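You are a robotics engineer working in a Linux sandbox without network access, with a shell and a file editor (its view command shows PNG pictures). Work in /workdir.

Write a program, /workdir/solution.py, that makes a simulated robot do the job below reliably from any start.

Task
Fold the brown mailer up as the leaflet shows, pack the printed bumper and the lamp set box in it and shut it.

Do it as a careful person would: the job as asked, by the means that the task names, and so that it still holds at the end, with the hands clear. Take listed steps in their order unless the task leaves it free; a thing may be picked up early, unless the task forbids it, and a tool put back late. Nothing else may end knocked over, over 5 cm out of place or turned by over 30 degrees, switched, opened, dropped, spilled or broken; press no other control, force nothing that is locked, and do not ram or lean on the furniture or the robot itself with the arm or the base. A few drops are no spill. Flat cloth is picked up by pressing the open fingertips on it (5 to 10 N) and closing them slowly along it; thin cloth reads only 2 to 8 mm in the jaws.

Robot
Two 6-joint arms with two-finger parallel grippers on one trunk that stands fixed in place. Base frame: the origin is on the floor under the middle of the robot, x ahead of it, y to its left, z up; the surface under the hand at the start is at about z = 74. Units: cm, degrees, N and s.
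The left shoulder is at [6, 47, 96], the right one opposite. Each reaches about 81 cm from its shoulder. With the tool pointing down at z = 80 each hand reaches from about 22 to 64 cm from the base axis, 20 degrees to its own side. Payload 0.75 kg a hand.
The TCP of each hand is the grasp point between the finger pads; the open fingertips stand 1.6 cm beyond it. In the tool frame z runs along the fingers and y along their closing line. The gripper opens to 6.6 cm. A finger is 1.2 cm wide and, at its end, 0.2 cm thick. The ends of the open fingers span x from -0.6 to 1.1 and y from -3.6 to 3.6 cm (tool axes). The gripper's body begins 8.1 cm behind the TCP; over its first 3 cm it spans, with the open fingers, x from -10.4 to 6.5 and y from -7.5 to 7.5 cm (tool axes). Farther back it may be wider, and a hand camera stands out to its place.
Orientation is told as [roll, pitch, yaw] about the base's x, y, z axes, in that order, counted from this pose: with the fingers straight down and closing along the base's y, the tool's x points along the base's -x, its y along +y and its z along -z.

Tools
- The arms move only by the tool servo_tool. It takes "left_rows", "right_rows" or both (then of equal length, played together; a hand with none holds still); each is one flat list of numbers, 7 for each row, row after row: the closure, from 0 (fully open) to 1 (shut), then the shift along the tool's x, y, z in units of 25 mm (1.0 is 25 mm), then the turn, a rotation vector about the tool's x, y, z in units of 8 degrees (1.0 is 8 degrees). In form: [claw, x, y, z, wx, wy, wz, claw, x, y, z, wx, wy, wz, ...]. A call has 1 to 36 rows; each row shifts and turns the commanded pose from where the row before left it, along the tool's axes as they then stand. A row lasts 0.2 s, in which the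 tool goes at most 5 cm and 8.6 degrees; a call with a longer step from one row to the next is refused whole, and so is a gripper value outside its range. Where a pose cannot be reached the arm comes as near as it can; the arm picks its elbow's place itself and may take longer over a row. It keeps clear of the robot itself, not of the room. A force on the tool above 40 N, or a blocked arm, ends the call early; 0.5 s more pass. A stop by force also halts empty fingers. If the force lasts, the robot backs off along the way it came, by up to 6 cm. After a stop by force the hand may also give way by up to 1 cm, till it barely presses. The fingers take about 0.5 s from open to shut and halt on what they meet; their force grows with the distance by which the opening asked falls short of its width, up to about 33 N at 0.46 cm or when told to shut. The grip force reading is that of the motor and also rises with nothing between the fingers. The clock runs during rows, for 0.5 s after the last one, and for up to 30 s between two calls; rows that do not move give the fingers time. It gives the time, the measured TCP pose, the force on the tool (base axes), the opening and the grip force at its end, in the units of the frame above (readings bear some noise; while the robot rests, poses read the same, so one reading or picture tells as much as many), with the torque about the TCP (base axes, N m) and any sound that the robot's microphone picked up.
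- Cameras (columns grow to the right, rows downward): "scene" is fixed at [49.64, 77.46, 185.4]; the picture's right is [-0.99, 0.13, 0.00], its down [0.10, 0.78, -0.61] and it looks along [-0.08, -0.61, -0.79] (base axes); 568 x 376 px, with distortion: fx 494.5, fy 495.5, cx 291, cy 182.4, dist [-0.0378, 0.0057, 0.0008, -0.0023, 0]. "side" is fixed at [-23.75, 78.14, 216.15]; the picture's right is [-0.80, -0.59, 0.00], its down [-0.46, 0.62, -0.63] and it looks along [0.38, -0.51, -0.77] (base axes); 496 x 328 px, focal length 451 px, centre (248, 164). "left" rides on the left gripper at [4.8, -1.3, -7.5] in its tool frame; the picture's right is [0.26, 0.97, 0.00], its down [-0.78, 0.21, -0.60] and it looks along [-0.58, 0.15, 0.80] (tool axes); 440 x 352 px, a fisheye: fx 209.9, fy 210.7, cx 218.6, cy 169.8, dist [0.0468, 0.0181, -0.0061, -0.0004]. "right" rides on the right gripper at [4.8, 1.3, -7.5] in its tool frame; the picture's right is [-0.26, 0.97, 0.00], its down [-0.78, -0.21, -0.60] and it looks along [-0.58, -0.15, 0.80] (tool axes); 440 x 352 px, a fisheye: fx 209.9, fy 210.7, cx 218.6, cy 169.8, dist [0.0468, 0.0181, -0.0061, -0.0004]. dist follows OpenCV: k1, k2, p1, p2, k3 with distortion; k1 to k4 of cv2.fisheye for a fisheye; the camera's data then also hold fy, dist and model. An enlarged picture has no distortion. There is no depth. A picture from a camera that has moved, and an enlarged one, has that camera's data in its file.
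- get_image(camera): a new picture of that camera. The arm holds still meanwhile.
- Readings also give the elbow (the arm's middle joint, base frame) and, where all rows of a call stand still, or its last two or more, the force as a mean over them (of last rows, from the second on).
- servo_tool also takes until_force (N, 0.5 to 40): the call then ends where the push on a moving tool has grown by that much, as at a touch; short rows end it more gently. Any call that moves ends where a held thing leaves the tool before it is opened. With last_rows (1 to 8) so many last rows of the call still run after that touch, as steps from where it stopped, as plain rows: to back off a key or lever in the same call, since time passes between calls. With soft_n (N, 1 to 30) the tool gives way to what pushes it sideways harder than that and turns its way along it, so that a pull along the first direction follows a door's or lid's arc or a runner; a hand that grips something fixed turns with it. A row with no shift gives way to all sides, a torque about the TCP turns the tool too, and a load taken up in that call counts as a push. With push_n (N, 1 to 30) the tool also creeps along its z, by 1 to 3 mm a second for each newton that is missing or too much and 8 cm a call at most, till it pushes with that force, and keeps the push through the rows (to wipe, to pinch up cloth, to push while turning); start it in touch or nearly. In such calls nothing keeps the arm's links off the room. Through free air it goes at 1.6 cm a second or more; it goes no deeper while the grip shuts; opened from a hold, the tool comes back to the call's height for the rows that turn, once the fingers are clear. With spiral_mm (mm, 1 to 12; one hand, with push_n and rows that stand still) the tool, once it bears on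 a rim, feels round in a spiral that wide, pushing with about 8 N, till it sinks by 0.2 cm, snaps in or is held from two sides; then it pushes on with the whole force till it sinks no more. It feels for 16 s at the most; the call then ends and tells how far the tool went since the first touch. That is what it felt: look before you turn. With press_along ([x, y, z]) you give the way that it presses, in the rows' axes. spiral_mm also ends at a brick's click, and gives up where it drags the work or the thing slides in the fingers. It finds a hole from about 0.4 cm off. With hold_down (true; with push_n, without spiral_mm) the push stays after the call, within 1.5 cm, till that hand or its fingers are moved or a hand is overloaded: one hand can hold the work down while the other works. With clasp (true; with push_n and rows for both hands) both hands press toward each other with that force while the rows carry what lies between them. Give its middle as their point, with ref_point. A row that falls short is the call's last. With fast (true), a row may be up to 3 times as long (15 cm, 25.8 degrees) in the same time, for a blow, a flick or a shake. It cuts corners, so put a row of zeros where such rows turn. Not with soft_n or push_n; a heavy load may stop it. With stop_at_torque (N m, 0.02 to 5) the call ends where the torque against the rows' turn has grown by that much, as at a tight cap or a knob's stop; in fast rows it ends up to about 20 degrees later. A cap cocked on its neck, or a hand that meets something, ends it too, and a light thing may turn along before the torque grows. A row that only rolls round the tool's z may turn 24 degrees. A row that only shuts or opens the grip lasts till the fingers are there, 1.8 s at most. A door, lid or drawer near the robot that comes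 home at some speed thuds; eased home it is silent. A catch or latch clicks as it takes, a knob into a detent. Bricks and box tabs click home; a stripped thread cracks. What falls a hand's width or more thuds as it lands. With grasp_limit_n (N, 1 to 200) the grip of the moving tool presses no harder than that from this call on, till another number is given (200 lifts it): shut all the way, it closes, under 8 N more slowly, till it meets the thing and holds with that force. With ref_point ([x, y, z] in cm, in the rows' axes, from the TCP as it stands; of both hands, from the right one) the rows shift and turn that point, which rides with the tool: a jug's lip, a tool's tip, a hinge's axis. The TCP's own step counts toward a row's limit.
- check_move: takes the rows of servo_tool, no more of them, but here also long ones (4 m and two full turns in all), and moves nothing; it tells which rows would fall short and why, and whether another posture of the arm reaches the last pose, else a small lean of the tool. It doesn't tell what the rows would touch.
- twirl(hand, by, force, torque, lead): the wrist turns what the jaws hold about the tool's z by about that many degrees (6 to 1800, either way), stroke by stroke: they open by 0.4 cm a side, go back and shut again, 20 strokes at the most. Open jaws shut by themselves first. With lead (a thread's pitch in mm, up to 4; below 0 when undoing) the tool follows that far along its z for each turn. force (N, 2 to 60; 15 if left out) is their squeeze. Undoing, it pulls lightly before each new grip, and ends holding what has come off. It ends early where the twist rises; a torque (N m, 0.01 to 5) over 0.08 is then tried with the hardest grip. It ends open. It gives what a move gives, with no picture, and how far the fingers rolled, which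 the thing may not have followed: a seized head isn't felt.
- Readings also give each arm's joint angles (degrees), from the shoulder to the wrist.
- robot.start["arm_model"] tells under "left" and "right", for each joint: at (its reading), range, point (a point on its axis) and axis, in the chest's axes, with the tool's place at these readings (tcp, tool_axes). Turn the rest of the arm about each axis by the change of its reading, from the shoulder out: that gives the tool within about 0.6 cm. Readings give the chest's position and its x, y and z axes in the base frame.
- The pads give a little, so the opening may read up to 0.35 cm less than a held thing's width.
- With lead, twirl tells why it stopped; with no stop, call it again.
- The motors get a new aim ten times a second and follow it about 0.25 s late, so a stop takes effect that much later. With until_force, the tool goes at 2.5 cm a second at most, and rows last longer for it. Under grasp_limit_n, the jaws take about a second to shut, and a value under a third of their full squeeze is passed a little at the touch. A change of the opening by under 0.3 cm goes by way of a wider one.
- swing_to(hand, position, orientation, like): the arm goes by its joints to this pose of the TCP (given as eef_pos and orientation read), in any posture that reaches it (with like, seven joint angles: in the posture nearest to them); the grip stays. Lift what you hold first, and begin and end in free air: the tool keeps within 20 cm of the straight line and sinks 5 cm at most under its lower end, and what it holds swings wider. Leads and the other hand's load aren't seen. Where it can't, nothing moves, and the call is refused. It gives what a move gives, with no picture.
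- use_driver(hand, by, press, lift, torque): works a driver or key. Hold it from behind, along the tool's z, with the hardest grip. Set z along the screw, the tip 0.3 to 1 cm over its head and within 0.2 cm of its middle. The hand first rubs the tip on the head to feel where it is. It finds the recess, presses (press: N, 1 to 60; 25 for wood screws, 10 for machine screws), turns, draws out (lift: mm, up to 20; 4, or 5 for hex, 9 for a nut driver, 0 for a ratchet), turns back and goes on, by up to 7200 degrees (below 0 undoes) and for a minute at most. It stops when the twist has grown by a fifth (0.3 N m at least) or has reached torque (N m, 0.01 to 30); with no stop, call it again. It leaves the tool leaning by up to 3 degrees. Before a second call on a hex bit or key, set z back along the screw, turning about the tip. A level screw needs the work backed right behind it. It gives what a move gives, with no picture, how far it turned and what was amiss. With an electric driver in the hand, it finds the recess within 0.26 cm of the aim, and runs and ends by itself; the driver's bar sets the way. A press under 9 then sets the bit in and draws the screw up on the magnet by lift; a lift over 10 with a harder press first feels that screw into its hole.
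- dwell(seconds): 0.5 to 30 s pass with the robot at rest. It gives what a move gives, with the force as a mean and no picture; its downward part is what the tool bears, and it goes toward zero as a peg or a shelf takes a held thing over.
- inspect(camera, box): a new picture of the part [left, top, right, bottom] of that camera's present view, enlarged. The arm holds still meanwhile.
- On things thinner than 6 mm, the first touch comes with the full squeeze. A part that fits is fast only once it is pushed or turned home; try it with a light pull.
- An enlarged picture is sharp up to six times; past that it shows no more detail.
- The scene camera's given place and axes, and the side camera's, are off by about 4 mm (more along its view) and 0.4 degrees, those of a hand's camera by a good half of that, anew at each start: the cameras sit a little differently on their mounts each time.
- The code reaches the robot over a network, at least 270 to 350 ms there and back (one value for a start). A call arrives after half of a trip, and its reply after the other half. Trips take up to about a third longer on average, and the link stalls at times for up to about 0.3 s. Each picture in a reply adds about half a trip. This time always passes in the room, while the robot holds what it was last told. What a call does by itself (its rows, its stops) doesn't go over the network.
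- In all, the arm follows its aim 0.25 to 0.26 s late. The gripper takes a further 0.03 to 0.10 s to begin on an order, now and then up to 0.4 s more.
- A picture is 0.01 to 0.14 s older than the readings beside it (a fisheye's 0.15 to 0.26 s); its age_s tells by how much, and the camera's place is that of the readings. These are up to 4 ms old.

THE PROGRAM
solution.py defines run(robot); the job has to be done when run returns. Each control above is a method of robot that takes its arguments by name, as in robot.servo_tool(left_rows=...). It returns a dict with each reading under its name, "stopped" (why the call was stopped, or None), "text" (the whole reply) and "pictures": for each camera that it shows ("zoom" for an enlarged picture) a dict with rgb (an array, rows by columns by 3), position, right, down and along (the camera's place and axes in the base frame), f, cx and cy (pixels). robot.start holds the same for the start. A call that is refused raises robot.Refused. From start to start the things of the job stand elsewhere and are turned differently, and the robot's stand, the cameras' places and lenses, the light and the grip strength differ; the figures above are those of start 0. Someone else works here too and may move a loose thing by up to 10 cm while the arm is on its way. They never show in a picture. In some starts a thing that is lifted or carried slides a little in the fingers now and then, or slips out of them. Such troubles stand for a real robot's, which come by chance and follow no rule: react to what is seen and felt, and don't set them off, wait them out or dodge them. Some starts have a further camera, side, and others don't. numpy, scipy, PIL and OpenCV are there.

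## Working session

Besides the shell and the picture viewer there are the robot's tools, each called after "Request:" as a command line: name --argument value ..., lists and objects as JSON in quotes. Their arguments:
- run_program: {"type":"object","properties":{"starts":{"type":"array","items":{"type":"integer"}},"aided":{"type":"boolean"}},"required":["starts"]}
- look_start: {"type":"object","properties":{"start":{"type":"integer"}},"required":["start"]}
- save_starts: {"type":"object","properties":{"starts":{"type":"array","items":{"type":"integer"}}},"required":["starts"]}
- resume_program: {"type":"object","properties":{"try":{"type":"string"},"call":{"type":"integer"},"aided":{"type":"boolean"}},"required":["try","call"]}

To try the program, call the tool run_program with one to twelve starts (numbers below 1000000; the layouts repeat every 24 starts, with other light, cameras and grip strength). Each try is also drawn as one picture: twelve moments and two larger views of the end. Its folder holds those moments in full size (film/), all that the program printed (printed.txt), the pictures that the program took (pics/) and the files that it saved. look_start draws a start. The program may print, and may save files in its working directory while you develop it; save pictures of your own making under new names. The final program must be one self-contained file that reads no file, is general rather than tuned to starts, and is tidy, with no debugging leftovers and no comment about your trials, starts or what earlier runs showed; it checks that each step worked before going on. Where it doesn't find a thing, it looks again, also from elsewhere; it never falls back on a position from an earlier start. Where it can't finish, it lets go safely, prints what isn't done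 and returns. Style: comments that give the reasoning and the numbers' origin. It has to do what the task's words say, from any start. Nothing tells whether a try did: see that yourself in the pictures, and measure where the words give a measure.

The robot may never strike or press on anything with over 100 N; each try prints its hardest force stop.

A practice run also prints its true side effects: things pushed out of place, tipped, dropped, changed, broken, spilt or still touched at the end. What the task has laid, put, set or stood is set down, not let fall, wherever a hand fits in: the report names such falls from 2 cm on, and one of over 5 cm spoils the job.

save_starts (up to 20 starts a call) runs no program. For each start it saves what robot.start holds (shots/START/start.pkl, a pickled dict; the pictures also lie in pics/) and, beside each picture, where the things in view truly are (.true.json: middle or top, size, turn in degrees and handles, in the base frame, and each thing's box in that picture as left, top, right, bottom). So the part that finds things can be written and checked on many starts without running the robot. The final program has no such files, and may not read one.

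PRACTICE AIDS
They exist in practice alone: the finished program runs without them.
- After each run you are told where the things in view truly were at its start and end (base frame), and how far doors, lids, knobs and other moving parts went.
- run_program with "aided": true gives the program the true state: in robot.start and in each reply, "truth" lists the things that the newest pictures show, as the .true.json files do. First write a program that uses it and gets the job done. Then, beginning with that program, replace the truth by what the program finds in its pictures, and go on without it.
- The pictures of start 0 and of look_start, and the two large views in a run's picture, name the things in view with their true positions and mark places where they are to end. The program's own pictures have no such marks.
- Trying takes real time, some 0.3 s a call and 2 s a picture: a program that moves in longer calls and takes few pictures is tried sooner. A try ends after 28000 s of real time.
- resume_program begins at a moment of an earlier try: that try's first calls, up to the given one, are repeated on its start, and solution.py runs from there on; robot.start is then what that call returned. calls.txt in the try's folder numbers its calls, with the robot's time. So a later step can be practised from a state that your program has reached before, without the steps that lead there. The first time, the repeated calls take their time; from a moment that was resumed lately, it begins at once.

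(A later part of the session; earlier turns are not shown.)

```bash
cd /workdir; wc -l src/*.py dev/*.py; ls runs | tail -12
```

```text
   199 src/a_core.py
   291 src/b_see.py
   311 src/c_fold.py
   211 src/d_shut.py
    62 src/e_job.py
    80 dev/bot.py
    21 dev/cal.py
    28 dev/cal2.py
    19 dev/cal3.py
   114 dev/devlib.py
    23 dev/e1.py
    17 dev/e2.py
    14 dev/e3.py
    11 dev/f0.py
    33 dev/f1.py
    25 dev/f2.py
    27 dev/f3.py
    12 dev/f4.py
    16 dev/f5.py
    36 dev/f6.py
    44 dev/g.py
    33 dev/h.py
    20 dev/i.py
    33 dev/idk.py
    24 dev/j.py
    18 dev/kin.py
   124 dev/lib.py
    33 dev/mock.py
    14 dev/mont.py
    16 dev/opt.py
    37 dev/p1.py
    40 dev/p2.py
     2 dev/r1.py
     5 dev/r2.py
     6 dev/r3.py
    13 dev/rect.py
    12 dev/rest.py
    11 dev/t_search.py
    13 dev/t_spot.py
    20 dev/t_tray.py
    16 dev/top.py
  2084 total
065_start3
065_start5
065_start78
065_start9
066_start1
066_start15
066_start19
066_start20
066_start3
066_start5
066_start78
066_start9
```

```bash
cd /workdir; cat src/a_core.py
```

```text
import re

import cv2
import numpy as np
from scipy.spatial.transform import Rotation as Rot

SIDE = {'left': 1, 'right': -1}
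OTHER = {'left': 'right', 'right': 'left'}
TABLE = 74.0
OPEN = 6.6
DOWN = np.diag([-1., 1., -1.])
TIP = np.array([0.25, 0., 1.6])
UPPER, FORE, HAND = 30.59, 30.0, 19.97
PLAY = np.array([0.22, 1.15, 0.5, 0.3, 0.35, 0.3])
SAG = np.array([0., -0.2, 0., 0., 0., 0.])


def rot(axes, angles):
    return Rot.from_euler(axes, angles, degrees=True).as_matrix()


def unit(v):
    return np.asarray(v, float) / np.linalg.norm(v)


def angle_of(R):
    return np.degrees(Rot.from_matrix(R).magnitude())


def wrap(deg):
    return (deg + 180) % 360 - 180


def polar(r, deg):
    return r * np.cos(np.radians(deg)), r * np.sin(np.radians(deg))


def ik(hand, tip, R):
    s = SIDE[hand]
    w = tip - R @ TIP - HAND * R[:, 2] - [6., 47. * s, 96.]
    azimuth, far = np.arctan2(w[1], w[0]), np.linalg.norm(w)
    d = min(far, UPPER + FORE - 1e-3)
    line = np.arctan2(np.hypot(w[0], w[1]), w[2])
    upper = line - np.arccos((UPPER**2 + d**2 - FORE**2) / (2 * UPPER * d))
    fore = line + np.arccos((FORE**2 + d**2 - UPPER**2) / (2 * FORE * d))
    wrist = Rot.from_matrix(Rot.from_euler('ZY', [azimuth, fore]).as_matrix().T @ R).as_euler('ZYZ', degrees=True)
    shoulder = np.degrees(upper) - 11.31
    return np.array([-s * np.degrees(azimuth), shoulder, np.degrees(fore) - shoulder, -s * wrist[0], wrist[1], -s * wrist[2]]), far


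def fk(hand, q):
    s = SIDE[hand]
    azimuth, upper, fore = np.radians([-s * q[0], q[1] + 11.31, q[1] + q[2]])
    out = UPPER * np.sin(upper) + FORE * np.sin(fore)
    wrist = np.array([6 + out * np.cos(azimuth), 47 * s + out * np.sin(azimuth), 96 + UPPER * np.cos(upper) + FORE * np.cos(fore)])
    R = Rot.from_euler('ZY', [azimuth, fore]).as_matrix() @ rot('ZYZ', [-s * q[3], q[4], -s * q[5]])
    return wrist + HAND * R[:, 2] + R @ TIP, R


def attitude(hand, heading, back, out, roll):
    s = SIDE[hand]
    return rot('ZYX', [heading, back, -s * out]) @ rot('Z', s * roll) @ DOWN


def P(x, y, z, back=0., out=0., roll=0., gap=OPEN, jaw=0):
    """Way point in the mailer's frame, written for the left hand (the right one mirrors y)."""
    return np.array([x, y, z, back, out, roll, gap, jaw], float)


class Arms:
    def __init__(self, robot):
        self.robot, self.reply, self.clicks, self.carrying = robot, robot.start, 0, False
        self.origin, self.heading = np.array([35., 0., TABLE]), 0.
        self.goal, self.sent, self.slack, self.error = {}, {}, {}, {}
        for hand in SIDE:
            self.goal[hand] = np.r_[np.zeros(7), self.reply[hand + '_width']]
            self.error[hand] = np.zeros(15)
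            self.restart(hand)

    def call(self, name, **args):
        reply = getattr(self.robot, name)(**args)
        if 'left_eef_pos' in reply:
            self.reply = reply
        self.clicks += 'click' in reply['text']
        return reply

    def raw(self, hand):
        R = rot('xyz', self.reply[hand + '_orientation']) @ DOWN
        return np.array(self.reply[hand + '_eef_pos']) + R @ TIP, R

    def read(self, hand):
        (tip, R), error = self.raw(hand), self.error[hand]
        q = ik(hand, tip, R)[0]
        (p0, R0), (p1, R1) = fk(hand, q), fk(hand, q + error[:6])
        return tip + p1 - p0 + error[6:9], R1 @ R0.T @ R

    def restart(self, hand):
        self.sent[hand], (tip, R) = self.raw(hand), self.read(hand)
        s, g = SIDE[hand], self.goal[hand]
        back, out, roll = Rot.from_matrix(rot('Z', -g[3]) @ R @ DOWN).as_euler('YXZ', degrees=True)
        self.goal[hand] = np.r_[tip, g[3], back, -s * out, (s * roll - g[6] + 180) % 360 - 180 + g[6], g[7]]
        self.slack[hand] = np.zeros(6)

    def world(self, p):
        return self.origin + rot('Z', self.heading) @ np.asarray(p, float)

    def local(self, p):
        return rot('Z', -self.heading) @ (np.asarray(p, float) - self.origin)

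    def resolve(self, hand, p, frame=None):
        s, (origin, heading) = SIDE[hand], frame or (self.origin, self.heading)
        R = attitude(hand, heading, *p[3:6])
        tip = origin + rot('Z', heading) @ [p[0], s * p[1], p[2]] - s * p[7] * p[6] / 2 * R[:, 1]
        return np.r_[tip, heading, p[3:7]]

    def pose(self, hand, g):
        return g[:3], attitude(hand, *g[3:7])

    def move(self, paths, speed=12., turn=40., frame=None, **options):
        legs = max(len(p) for p in paths.values())
        steps = {h: [] for h in paths}
        at = {h: self.goal[h] for h in paths}
        for i in range(legs):
            to = {h: self.resolve(h, p[min(i, len(p) - 1)], frame) for h, p in paths.items()}
            n = int(np.ceil(max(max(np.linalg.norm((to[h] - at[h])[:3]) / speed, np.linalg.norm((to[h] - at[h])[3:7]) / turn,
                                    abs(to[h][7] - at[h][7]) / 10, 0.2) for h in paths) / 0.2 - 1e-6))
            for h in paths:
                steps[h] += [at[h] + (to[h] - at[h]) * (j + 1) / n for j in range(n)]
            at = to
        return self.follow(steps, **options)

    def go(self, hand, path, *pace, **options):
        return self.move({hand: path}, *pace, **options)

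    def both(self, path, *pace, **options):
        return self.move({hand: path for hand in SIDE}, *pace, **options)

    def step(self, hand, moves, *pace, **options):
        """Way points (x, z, gap) counted from the hand's present goal, in its present attitude."""
        g = self.goal[hand]
        return self.go(hand, [P(x, 0, z, *g[4:7], gap) for x, z, gap in moves], *pace, frame=(g[:3], g[3]), **options)

    def lag(self, hand):
        return rot('Z', -self.heading) @ (self.read(hand)[0] - self.goal[hand][:3]) * [1, SIDE[hand], 1]

    def width(self, hand):
        return self.reply[hand + '_width']

    def follow(self, steps, **options):
        rows, step_of_row = {h: [] for h in steps}, []
        joints = {h: ik(h, self.goal[h][:3] - self.error[h][6:9], self.pose(h, self.goal[h])[1])[0] for h in steps}
        for i in range(len(next(iter(steps.values())))):
            aim = {}
            for h in steps:
                tip, R = self.pose(h, steps[h][i])
                q = ik(h, tip - self.error[h][6:9], R)[0]
                self.slack[h] = np.clip(self.slack[h] + (q - joints[h]) / 0.08, -1, 1)
                joints[h], aim[h] = q, fk(h, q - self.error[h][:6] + self.slack[h] * PLAY + SAG)
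            n = int(np.ceil(max(max(np.linalg.norm(aim[h][0] - self.sent[h][0]) / 4.6, angle_of(self.sent[h][1].T @ aim[h][1]) / 8.4, 1) for h in steps)))
            step_of_row += [i] * n
            for h in steps:
                (p0, R0), (p1, R1) = self.sent[h], aim[h]
                twist = Rot.from_matrix(R0.T @ R1).as_rotvec() / n
                for j in range(1, n + 1):
                    p, R = self.sent[h]
                    pn, Rn = p0 + (p1 - p0) * j / n, R0 @ Rot.from_rotvec(twist * j).as_matrix()
                    shift = R.T @ (pn - Rn @ TIP - p + R @ TIP)
                    rows[h].append([float(np.clip(1 - steps[h][i][7] / OPEN, 0, 1)), *(shift / 2.5), *(np.degrees(twist) / 8)])
                    self.sent[h] = pn, Rn
                self.goal[h] = steps[h][i]
        for i in range(0, len(step_of_row), 36):
            reply = self.call('servo_tool', **{h + '_rows': [float(v) for row in rows[h][i:i + 36] for v in row] for h in rows}, **options)
            if reply['stopped'] or 'short' in reply['text']:
                for h in SIDE:
                    self.restart(h)
                # Card that slides out from between the fingers ends a call too; that is no trouble unless a thing is being carried.
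                slid = re.search(r'row (\d+).*left the tool', reply['stopped'] or '')
                if not slid or self.carrying:
                    return False
                done = step_of_row[min(i + int(slid[1]), len(step_of_row)) - 1]
                return self.follow({h: path[done:] for h, path in steps.items()}, **options)
        return True

    def press(self, hand, newton, rows=8):
        along = self.sent[hand][1].T @ [0., 0., -1.]
        claw = float(np.clip(1 - self.goal[hand][7] / OPEN, 0, 1))
        reply = self.call('servo_tool', **{hand + '_rows': [claw, 0, 0, 0, 0, 0, 0] * rows}, push_n=newton,
                          press_along=[float(v) for v in along], hold_down=True)
        return not reply['stopped']

    def wait(self, seconds):
        self.call('dwell', seconds=seconds)

    def settle(self, hand):
        """In free air: take the gap between reading and goal as an error in the command last sent."""
        tip, R = self.read(hand)
        goal_tip, goal_R = self.pose(hand, self.goal[hand])
        p, Rs = self.sent[hand]
        self.sent[hand] = p + tip - goal_tip, R @ goal_R.T @ Rs
```

```bash
cd /workdir; cat src/b_see.py
```

```text
# Half of the die line, traced from the flat mailer: X toward the lid, Y to the left, cm from the middle of the base.
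EDGES = {
    'front': [[(-10.9, 1.1), (-10.9, 8.5)]],
    'front ear': [[(-10.62, 8.7), (-10.62, 10.75), (-9.07, 13.15), (-5.87, 13.15)]],
    'back ear': [[(5.87, 13.15), (9.07, 13.15), (10.62, 10.75), (10.62, 8.7)]],
    'flap': [[(-5.25, 13.4), (-5.25, 14.7)], [(-4.84, 15.0), (-4.54, 20.85), (-1.0, 20.85)],
             [(1.0, 20.85), (4.54, 20.85), (4.84, 15.0)], [(5.25, 14.7), (5.25, 13.4)]],
    'lid': [[(11.8, 9.4), (12.77, 10.6), (14.16, 11.7), (15.44, 12.52), (18.46, 12.52), (20.1, 7.8)],
            [(21.0, 7.15), (23.66, 7.15), (25.3, 6.5), (25.96, 4.85), (25.96, 0.)]],
}
CREASES = {
    'base': [[(-5.15, 0.), (-5.15, 8.5)], [(5.15, 0.), (5.15, 8.5)], [(-5.0, 8.82), (-1.4, 8.82)], [(1.4, 8.82), (5.0, 8.82)]],
    'front ear': [[(-10.5, 8.5), (-5.6, 8.5)], [(-5.35, 8.9), (-5.35, 12.8)]],
    'back ear': [[(10.5, 8.5), (5.6, 8.5)], [(5.35, 8.9), (5.35, 12.8)]],
    'flap': [[(-4.8, 14.97), (4.8, 14.97)]],
    'lid': [[(10.93, 0.), (10.93, 7.7)], [(20.9, 0.), (20.9, 7.1)], [(11.4, 7.7), (20.0, 7.7)]],
    'slot': [[(-1.0, 8.13), (1.0, 8.13)]],
}


CUT, CREASE, CORNER = 0, 1, 2


def chopped(a, b, normal, kind):
    """A line in pieces of about 1.6 cm: rows of middle (3), half length vector (3), normal toward the brighter side (3), kind."""
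    a, b = np.array(a, float), np.array(b, float)
    n = max(1, round(np.linalg.norm(b - a) / 1.6))
    return [np.r_[a + (b - a) * (i + 0.5) / n, (b - a) / n / 2, normal, kind] for i in range(n)]


def pieces(parts=None):
    """The die line of those parts, (name, side), that still lie flat."""
    rows = []
    for kind, table in ((CUT, EDGES), (CREASE, CREASES)):
        for part, s in ((part, s) for part in table for s in (1, -1) if parts is None or (part, s) in parts):
            for line in table[part]:
                for (ax, ay), (bx, by) in zip(line, line[1:]):
                    rows += chopped([ax, s * ay, 0.3], [bx, s * by, 0.3], unit([ay - by, s * (bx - ax), 0]), kind)
    return np.array(rows).reshape(-1, 10)


def tray_lines(s):
    """The folded tray seen from side s. Light comes from above, so its upright faces are darker than all round them."""
    rows = chopped([-5, 8.9 * s, 0], [5, 8.9 * s, 0], [0, s, 0], CORNER) + chopped([-5, 8.95 * s, 6], [5, 8.95 * s, 6], [0, -s, 0], CORNER)
    for end in (1, -1):
        rows += chopped([5.3 * end, 8.95 * s, 0.2], [5.4 * end, 8.95 * s, 5.8], [end, 0, 0], CORNER)
    rows += chopped([-4.4, -8 * s, 0.35], [4.4, -8 * s, 0.35], [0, s, 0], CORNER)
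    return np.array(rows + chopped([-4.6, -8 * s, 6.1], [4.6, -8 * s, 6.1], [0, -s, 0], CORNER))


BUMPER, LAMP = 'printed bumper', 'lamp set box'
SIZE = {BUMPER: (10.6, 2.4), LAMP: (7.0, 4.2)}
THICK = 1.75


def grid(centre, cell, n):
    offsets = np.arange(-n, n + 1) * cell
    return np.stack(np.meshgrid(centre[0] + offsets, centre[1] + offsets, [TABLE], indexing='ij'), -1)[:, :, 0]


class View:
    """One picture with its camera; points are in the base frame."""

    def __init__(self, picture):
        self.cam, self.rgb = picture, picture['rgb'].astype(np.float32) + 2
        self.place = np.array(picture['position'], float)
        self.axes = np.c_[picture['right'], picture['down'], picture['along']]
        self.light = np.log(self.rgb.mean(2))
        smooth = cv2.GaussianBlur(self.rgb, (0, 0), 1)
        warm = np.log(smooth[..., 0] / smooth[..., 2])
        # Card and wood are warm in colour, the robot, floor and leaflet are neutral; thin dark cuts survive the opening.
        bright = self.light > np.percentile(self.light, 60)
        other = (warm < 0.45 * np.percentile(warm[bright], 70)) | (self.light < np.percentile(self.light, 90) - 1.7)
        other = cv2.morphologyEx(other.astype(np.uint8), cv2.MORPH_OPEN, np.ones((7, 7), np.uint8))
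        self.clear = 1 - cv2.dilate(other, np.ones((7, 7), np.uint8)).astype(np.float32)

    def project(self, points):
        c, d = self.cam, (points - self.place) @ self.axes
        r = np.hypot(d[..., 0], d[..., 1]) + 1e-9
        k = c.get('dist')
        if c.get('model') == 'fisheye':
            t = np.minimum(np.arctan2(r, d[..., 2]), 1.5)
            x, y = np.moveaxis(d[..., :2], -1, 0) * t * (1 + k[0] * t**2 + k[1] * t**4 + k[2] * t**6 + k[3] * t**8) / r
        else:
            x, y = np.moveaxis(d[..., :2], -1, 0) / np.maximum(d[..., 2], 0.5 * r)
            if k is not None:
                q = x * x + y * y
                g = 1 + k[0] * q + k[1] * q * q
                x, y = x * g + 2 * k[2] * x * y + k[3] * (q + 2 * x * x), y * g + k[2] * (q + 2 * y * y) + 2 * k[3] * x * y
        return np.stack([c['cx'] + c['f'] * x, c['cy'] + c.get('fy', c['f']) * y], -1)

    def sample(self, image, pixels):
        flat = pixels.reshape(len(pixels), -1, 2).astype(np.float32)
        return cv2.remap(image, flat, None, cv2.INTER_LINEAR).reshape(pixels.shape[:-1] + image.shape[2:])

    def search(self, lines, centre, reach, headings):
        """Tries the level edges among the lines at every place within reach of centre; gives the best (score, origin, heading)."""
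        cell, n = 0.4, int(reach / 0.4)
        lines = lines[(lines[:, 9] != CREASE) & (lines[:, 5] == 0)]
        rim = int(np.hypot(lines[:, 0], lines[:, 1]).max() / cell) + 2
        plan = grid(centre, cell, n + rim)
        slopes, maps, best = {}, {}, (-np.inf, None, None)
        for z in np.unique(lines[:, 2]):
            pixels = self.project(plan + [0, 0, z])
            clear = cv2.erode(self.sample(self.clear, pixels), np.ones((3, 3))) > 0.99
            slopes[z] = np.array(np.gradient(cv2.GaussianBlur(self.sample(self.light, pixels), (0, 0), 1.2))) * clear
        for heading in headings:
            total = np.zeros((2 * n + 1, 2 * n + 1), np.float32)
            for z, line in zip(lines[:, 2], placed(lines, 0, heading)):
                key = z, int(round(np.degrees(np.arctan2(line[7], line[6])) / 15)) % 24
                if key not in maps:
                    gx, gy = slopes[z]
                    c, s = polar(1, 15 * key[1])
                    maps[key] = cv2.dilate(np.tanh((c * gx + s * gy - abs(c * gy - s * gx)) / 0.03).astype(np.float32), np.ones((3, 3)))
                i, j = np.round(line[:2] / cell).astype(int) + rim
                total += maps[key][i:i + 2 * n + 1, j:j + 2 * n + 1]
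            i, j = np.unravel_index(cv2.blur(total, (3, 3)).argmax(), total.shape)
            if total[i, j] / len(lines) > best[0]:
                best = total[i, j] / len(lines), plan[i + rim, j + rim], float(heading)
        return best

    def spot(self, item, centre, reach):
        """The best match (score, centre, direction of the long side) for a thing's coloured outline within reach of centre."""
        red, green, blue = np.moveaxis(np.log(cv2.GaussianBlur(self.rgb, (0, 0), 0.7) + 6), 2, 0)
        wood = self.clear > 0.5
        yellow, blue = green - blue - 1.2 * (red - green), blue - (red + green) / 2
        yellow = np.clip((yellow - np.median(yellow[wood]) - 0.1) / 0.25, 0, 1) * (red > np.median(red[wood]) - 1.2)
        blue = np.clip((blue - np.median(blue[wood]) - 0.3) / 0.25, 0, 1) * (blue > 0.05)
        corners = np.array([[1, 1], [1, -1], [-1, -1], [-1, 1]]) * SIZE[item] / 2
        axes = np.arange(0, 180, 12.)
        for cell in (0.4, 0.12):
            rim = int(8.5 / cell)
            plan = grid(centre, cell, int(reach / cell) + rim) + [0, 0, THICK / 2]
            y, b = (self.sample(layer, self.project(plan)) for layer in (yellow, blue))
            if item == LAMP:
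                mixed = cv2.morphologyEx(np.maximum(y, b), cv2.MORPH_CLOSE, np.ones((int(1 / cell) | 1,) * 2))
                colour = mixed * np.clip(8 * cv2.GaussianBlur(b, (0, 0), 2 / cell), 0, 1)
            else:
                colour = y
            # Seen aslant, the sides smear the outline along the line of sight.
            smear = (cell < 0.2) * (np.asarray(centre)[:2] - self.place[:2]) / (self.place[2] - TABLE) * THICK / 2
            best = -np.inf, centre, 0.
            for axis in axes:
                outline = corners @ rot('Z', axis)[:2, :2].T
                hull = cv2.convexHull(np.round((np.r_[outline + smear, outline - smear][:, ::-1] / cell + rim) * 16).astype(np.int32))
                inside = cv2.fillConvexPoly(np.zeros((2 * rim + 1,) * 2, np.uint8), hull, 255, cv2.LINE_AA, 4) / np.float32(255)
                ring = cv2.dilate(inside, cv2.getStructuringElement(cv2.MORPH_ELLIPSE, (int(2.8 / cell) | 1,) * 2)) - inside
                score = cv2.matchTemplate(colour, inside / inside.sum() - ring / ring.sum(), cv2.TM_CCORR)
                i, j = np.unravel_index(score.argmax(), score.shape)
                if score[i, j] > best[0]:
                    best = float(score[i, j]), plan[i + rim, j + rim], axis
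            centre, reach, axes = best[1], 1.5, best[2] + np.arange(-16, 17, 2.)
        return best

    def shift(self, change, pivot):
        """Turns the camera about the pivot and shifts it."""
        R = Rot.from_rotvec(change[3:]).as_matrix()
        self.place, self.axes = pivot + R @ (self.place - pivot) + change[:3], R @ self.axes

    def evidence(self, lines, reach):
        """For each piece: how much the picture looks like it at each pixel step across it, and that step's pose derivative."""
        middle, half, normal, crease = lines[:, :3], lines[:, 3:6], lines[:, 6:9], lines[:, 9] == CREASE
        facing = ((self.place - middle) * normal).sum(1) > 0
        middle = middle - np.outer(facing & (lines[:, 9] == CUT), [0, 0, 0.3])
        at = self.project(middle)
        along = (self.project(middle + half) - self.project(middle - half)) / 2
        across = along[:, ::-1] * [1, -1] / (np.linalg.norm(along, axis=1)[:, None] + 1e-9)
        scale = ((self.project(middle + 0.1 * normal) - at) * across).sum(1) * 10
        across, scale = across * np.sign(scale)[:, None], abs(scale)
        steps = np.arange(-reach - 8, reach + 9.)
        grid = at[:, None, None] + steps[:, None, None] * across[:, None, None] + np.linspace(-0.9, 0.9, 7)[:, None] * along[:, None, None]
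        profile, clear = self.sample(self.light, grid).mean(2), self.sample(self.clear, grid).min(2) > 0.99
        index = np.arange(8, len(steps) - 8)
        width = np.where(crease, np.clip(np.round(0.5 * scale), 2, 8), np.clip(np.round(0.1 * scale), 1, 3)).astype(int)[:, None]
        row = np.arange(len(lines))[:, None]
        inner, here, outer = profile[row, index - width], profile[row, index], profile[row, index + width]
        strength = np.where(crease[:, None], ((inner + outer) / 2 - here - 0.25 * abs(inner - outer)) / 0.05, (outer - inner) / 0.12)
        valid = clear[row, index - width] & clear[row, index + width] & (scale[:, None] > 1.5)
        return np.tanh(strength) * valid, valid, middle, at, across

    def register(self, lines, pivot, doubt):
        """Moves the camera till the lines lie on their images.

        Returns the move (shift, turn about the pivot), its information matrix, and the mean evidence and count of the pieces in sight.
        """
        rng, prior = np.random.default_rng(0), np.linalg.inv(doubt)
        total, cov = np.zeros(6), doubt
        for blur, reach, tries in ((4., 45, 4000), (2.5, 25, 1200), (1.2, 12, 600), (0.6, 8, 400)):
            strength, valid, middle, at, across = self.evidence(lines, reach)
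            moves = [np.eye(3)[i] + 0 * middle for i in range(3)] + [np.cross(np.eye(3)[i], middle - pivot) for i in range(3)]
            slope = np.stack([((self.project(middle - 0.002 * m) - at) * across).sum(1) / 0.002 for m in moves], 1)
            gain = cv2.GaussianBlur(np.maximum(strength, -0.2).astype(np.float32), (0, 1), blur) * max(1, blur / 1.5)
            gain[:, [0, -1]] = 0
            mean, row = np.zeros(6), np.arange(len(lines))
            for _ in range(6):
                # Cross-entropy search: the best few per cent of the drawn moves give the next draw.
                trial = rng.multivariate_normal(mean, cov, tries)
                place = np.clip(np.round(trial @ slope.T).astype(int) + reach, 0, 2 * reach)
                score = gain[row, place].sum(1) - 0.25 * ((total + trial) @ prior * (total + trial)).sum(1)
                best = trial[np.argsort(-score)[:max(25, tries // 60)]]
                mean, cov = best.mean(0), np.cov(best.T) * 1.3 + 1e-12 * np.eye(6)
            self.shift(mean, pivot)
            pivot, total = pivot + mean[:3], total + mean
            seen = valid[:, reach]
            cov = np.linalg.inv(slope[seen].T @ slope[seen] / (max(1, seen.sum()) * (0.6 * blur)**2) + 4 * prior)
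        strength, valid = self.evidence(lines, 1)[:2]
        found = slope[strength.max(1) > 0.5]
        return total, found.T @ found / 1.5**2, strength.max(1).sum() / max(1, valid[:, 1].sum()), int(valid[:, 1].sum())


def placed(lines, origin, heading):
    R = rot('Z', heading)
    return np.c_[lines[:, :3] @ R.T + origin, lines[:, 3:6] @ R.T, lines[:, 6:9] @ R.T, lines[:, 9]]


ARM_DOUBT = np.r_[1, 1, 1, 3, 1.5, 1.5, [0.6] * 3, [0.2] * 3, [0.005] * 3]
SCATTER = np.diag(np.r_[[0.12] * 3, [0.006] * 3]**2)


class Eyes(Arms):
    """Learns the arms' errors and the mailer's pose together (a Kalman filter) from hand camera pictures of the die line."""

    def __init__(self, robot):
        super().__init__(robot)
        self.doubt = np.diag(np.r_[ARM_DOUBT, ARM_DOUBT, 1, 1, 2]**2)
        self.lying = {(part, s) for part in (*EDGES, *CREASES) for s in (1, -1)}
        self.standing, self.tray = [], False

    def unsure(self, cm, deg):
        self.doubt[30:, 30:] += np.diag([cm, cm, deg])**2

    def view(self, hand, picture=None):
        view = View(picture or self.call('get_image', camera=hand)['pictures'][hand])
        (raw_tip, raw_R), (tip, R), mount = self.raw(hand), self.read(hand), self.error[hand][9:]
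        turn = R @ Rot.from_rotvec(mount[3:]).as_matrix() @ raw_R.T
        view.place, view.axes = tip + turn @ (view.place - raw_tip) + R @ mount[:3], turn @ view.axes
        return view

    def fixed_views(self):
        cameras = [name for name in ('scene', 'side') if name in self.robot.start['pictures']]
        return [View(self.call('get_image', camera=name)['pictures'][name]) for name in cameras]

    def in_sight(self, view):
        if self.tray:
            return tray_lines(np.sign(self.local(view.place)[1]))
        lines = pieces(self.lying)
        ray = self.local(view.place) - lines[:, :3]
        for low, high in self.standing:
            ends = np.sort([(low - lines[:, :3]) / ray, (high - lines[:, :3]) / ray], 0)
            free = np.maximum(ends[0].max(1), 0) > np.minimum(ends[1].min(1), 1)
            lines, ray = lines[free], ray[free]
        return lines

    def look(self, hand, picture=None):
        view, (tip, R) = self.view(hand, picture), self.read(hand)
        q, first = ik(hand, tip, R)[0], 15 * (hand == 'right')
        p0, R0 = fk(hand, q)
        H = np.zeros((6, 33))
        for i in range(6):
            p1, R1 = fk(hand, q + 0.1 * np.eye(6)[i])
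            H[:, first + i] = 10 * np.r_[p1 - p0, Rot.from_matrix(R1 @ R0.T).as_rotvec()]
        H[:3, first + 6:first + 9], H[:3, first + 9:first + 12], H[3:, first + 12:first + 15] = np.eye(3), R, R
        H[:2, 30:32], H[:, 32] = -np.eye(2), -np.radians(np.r_[np.cross([0, 0, 1], tip - self.origin), 0, 0, 1])
        expected = H @ self.doubt @ H.T + SCATTER
        move, information, quality, count = view.register(placed(self.in_sight(view), self.origin, self.heading), tip, 4 * expected)
        self.seen = move, quality, count, view
        if quality < (0.8 if self.tray else 0.45) or count < 12:
            return False
        gain = self.doubt @ H.T @ np.linalg.inv(expected + np.linalg.inv(information + 1e-3 * np.linalg.inv(expected)))
        change, self.doubt = gain @ move, self.doubt - gain @ H @ self.doubt
        self.error = {'left': self.error['left'] + change[:15], 'right': self.error['right'] + change[15:30]}
        self.origin, self.heading = self.origin + np.r_[change[30:32], 0], self.heading + change[32]
        return True

    def refresh(self, *hands, cm=0.6, deg=2.):
        """Brings the mailer's pose up to date; where it is not as expected, it is searched for in the same pictures."""
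        pictures = {hand: self.call('get_image', camera=hand)['pictures'][hand] for hand in hands}
        self.unsure(cm, deg)
        if any([self.look(hand, pictures[hand]) for hand in hands]):
            return True
        before, headings = (self.origin, self.heading, self.doubt.copy()), self.heading + np.arange(-60, 61, 3.)
        views = [self.view(hand, pictures[hand]) for hand in hands]
        guesses = [view.search(self.in_sight(view), self.origin, 14, headings) for view in views]
        for score, self.origin, self.heading in sorted(guesses, key=lambda guess: -guess[0]):
            self.unsure(1.5, 4)
            if score > (0.75 if self.tray else 0.3) and any([self.look(hand, pictures[hand]) for hand in hands]):
                return True
        self.origin, self.heading, self.doubt = before
        return False
```

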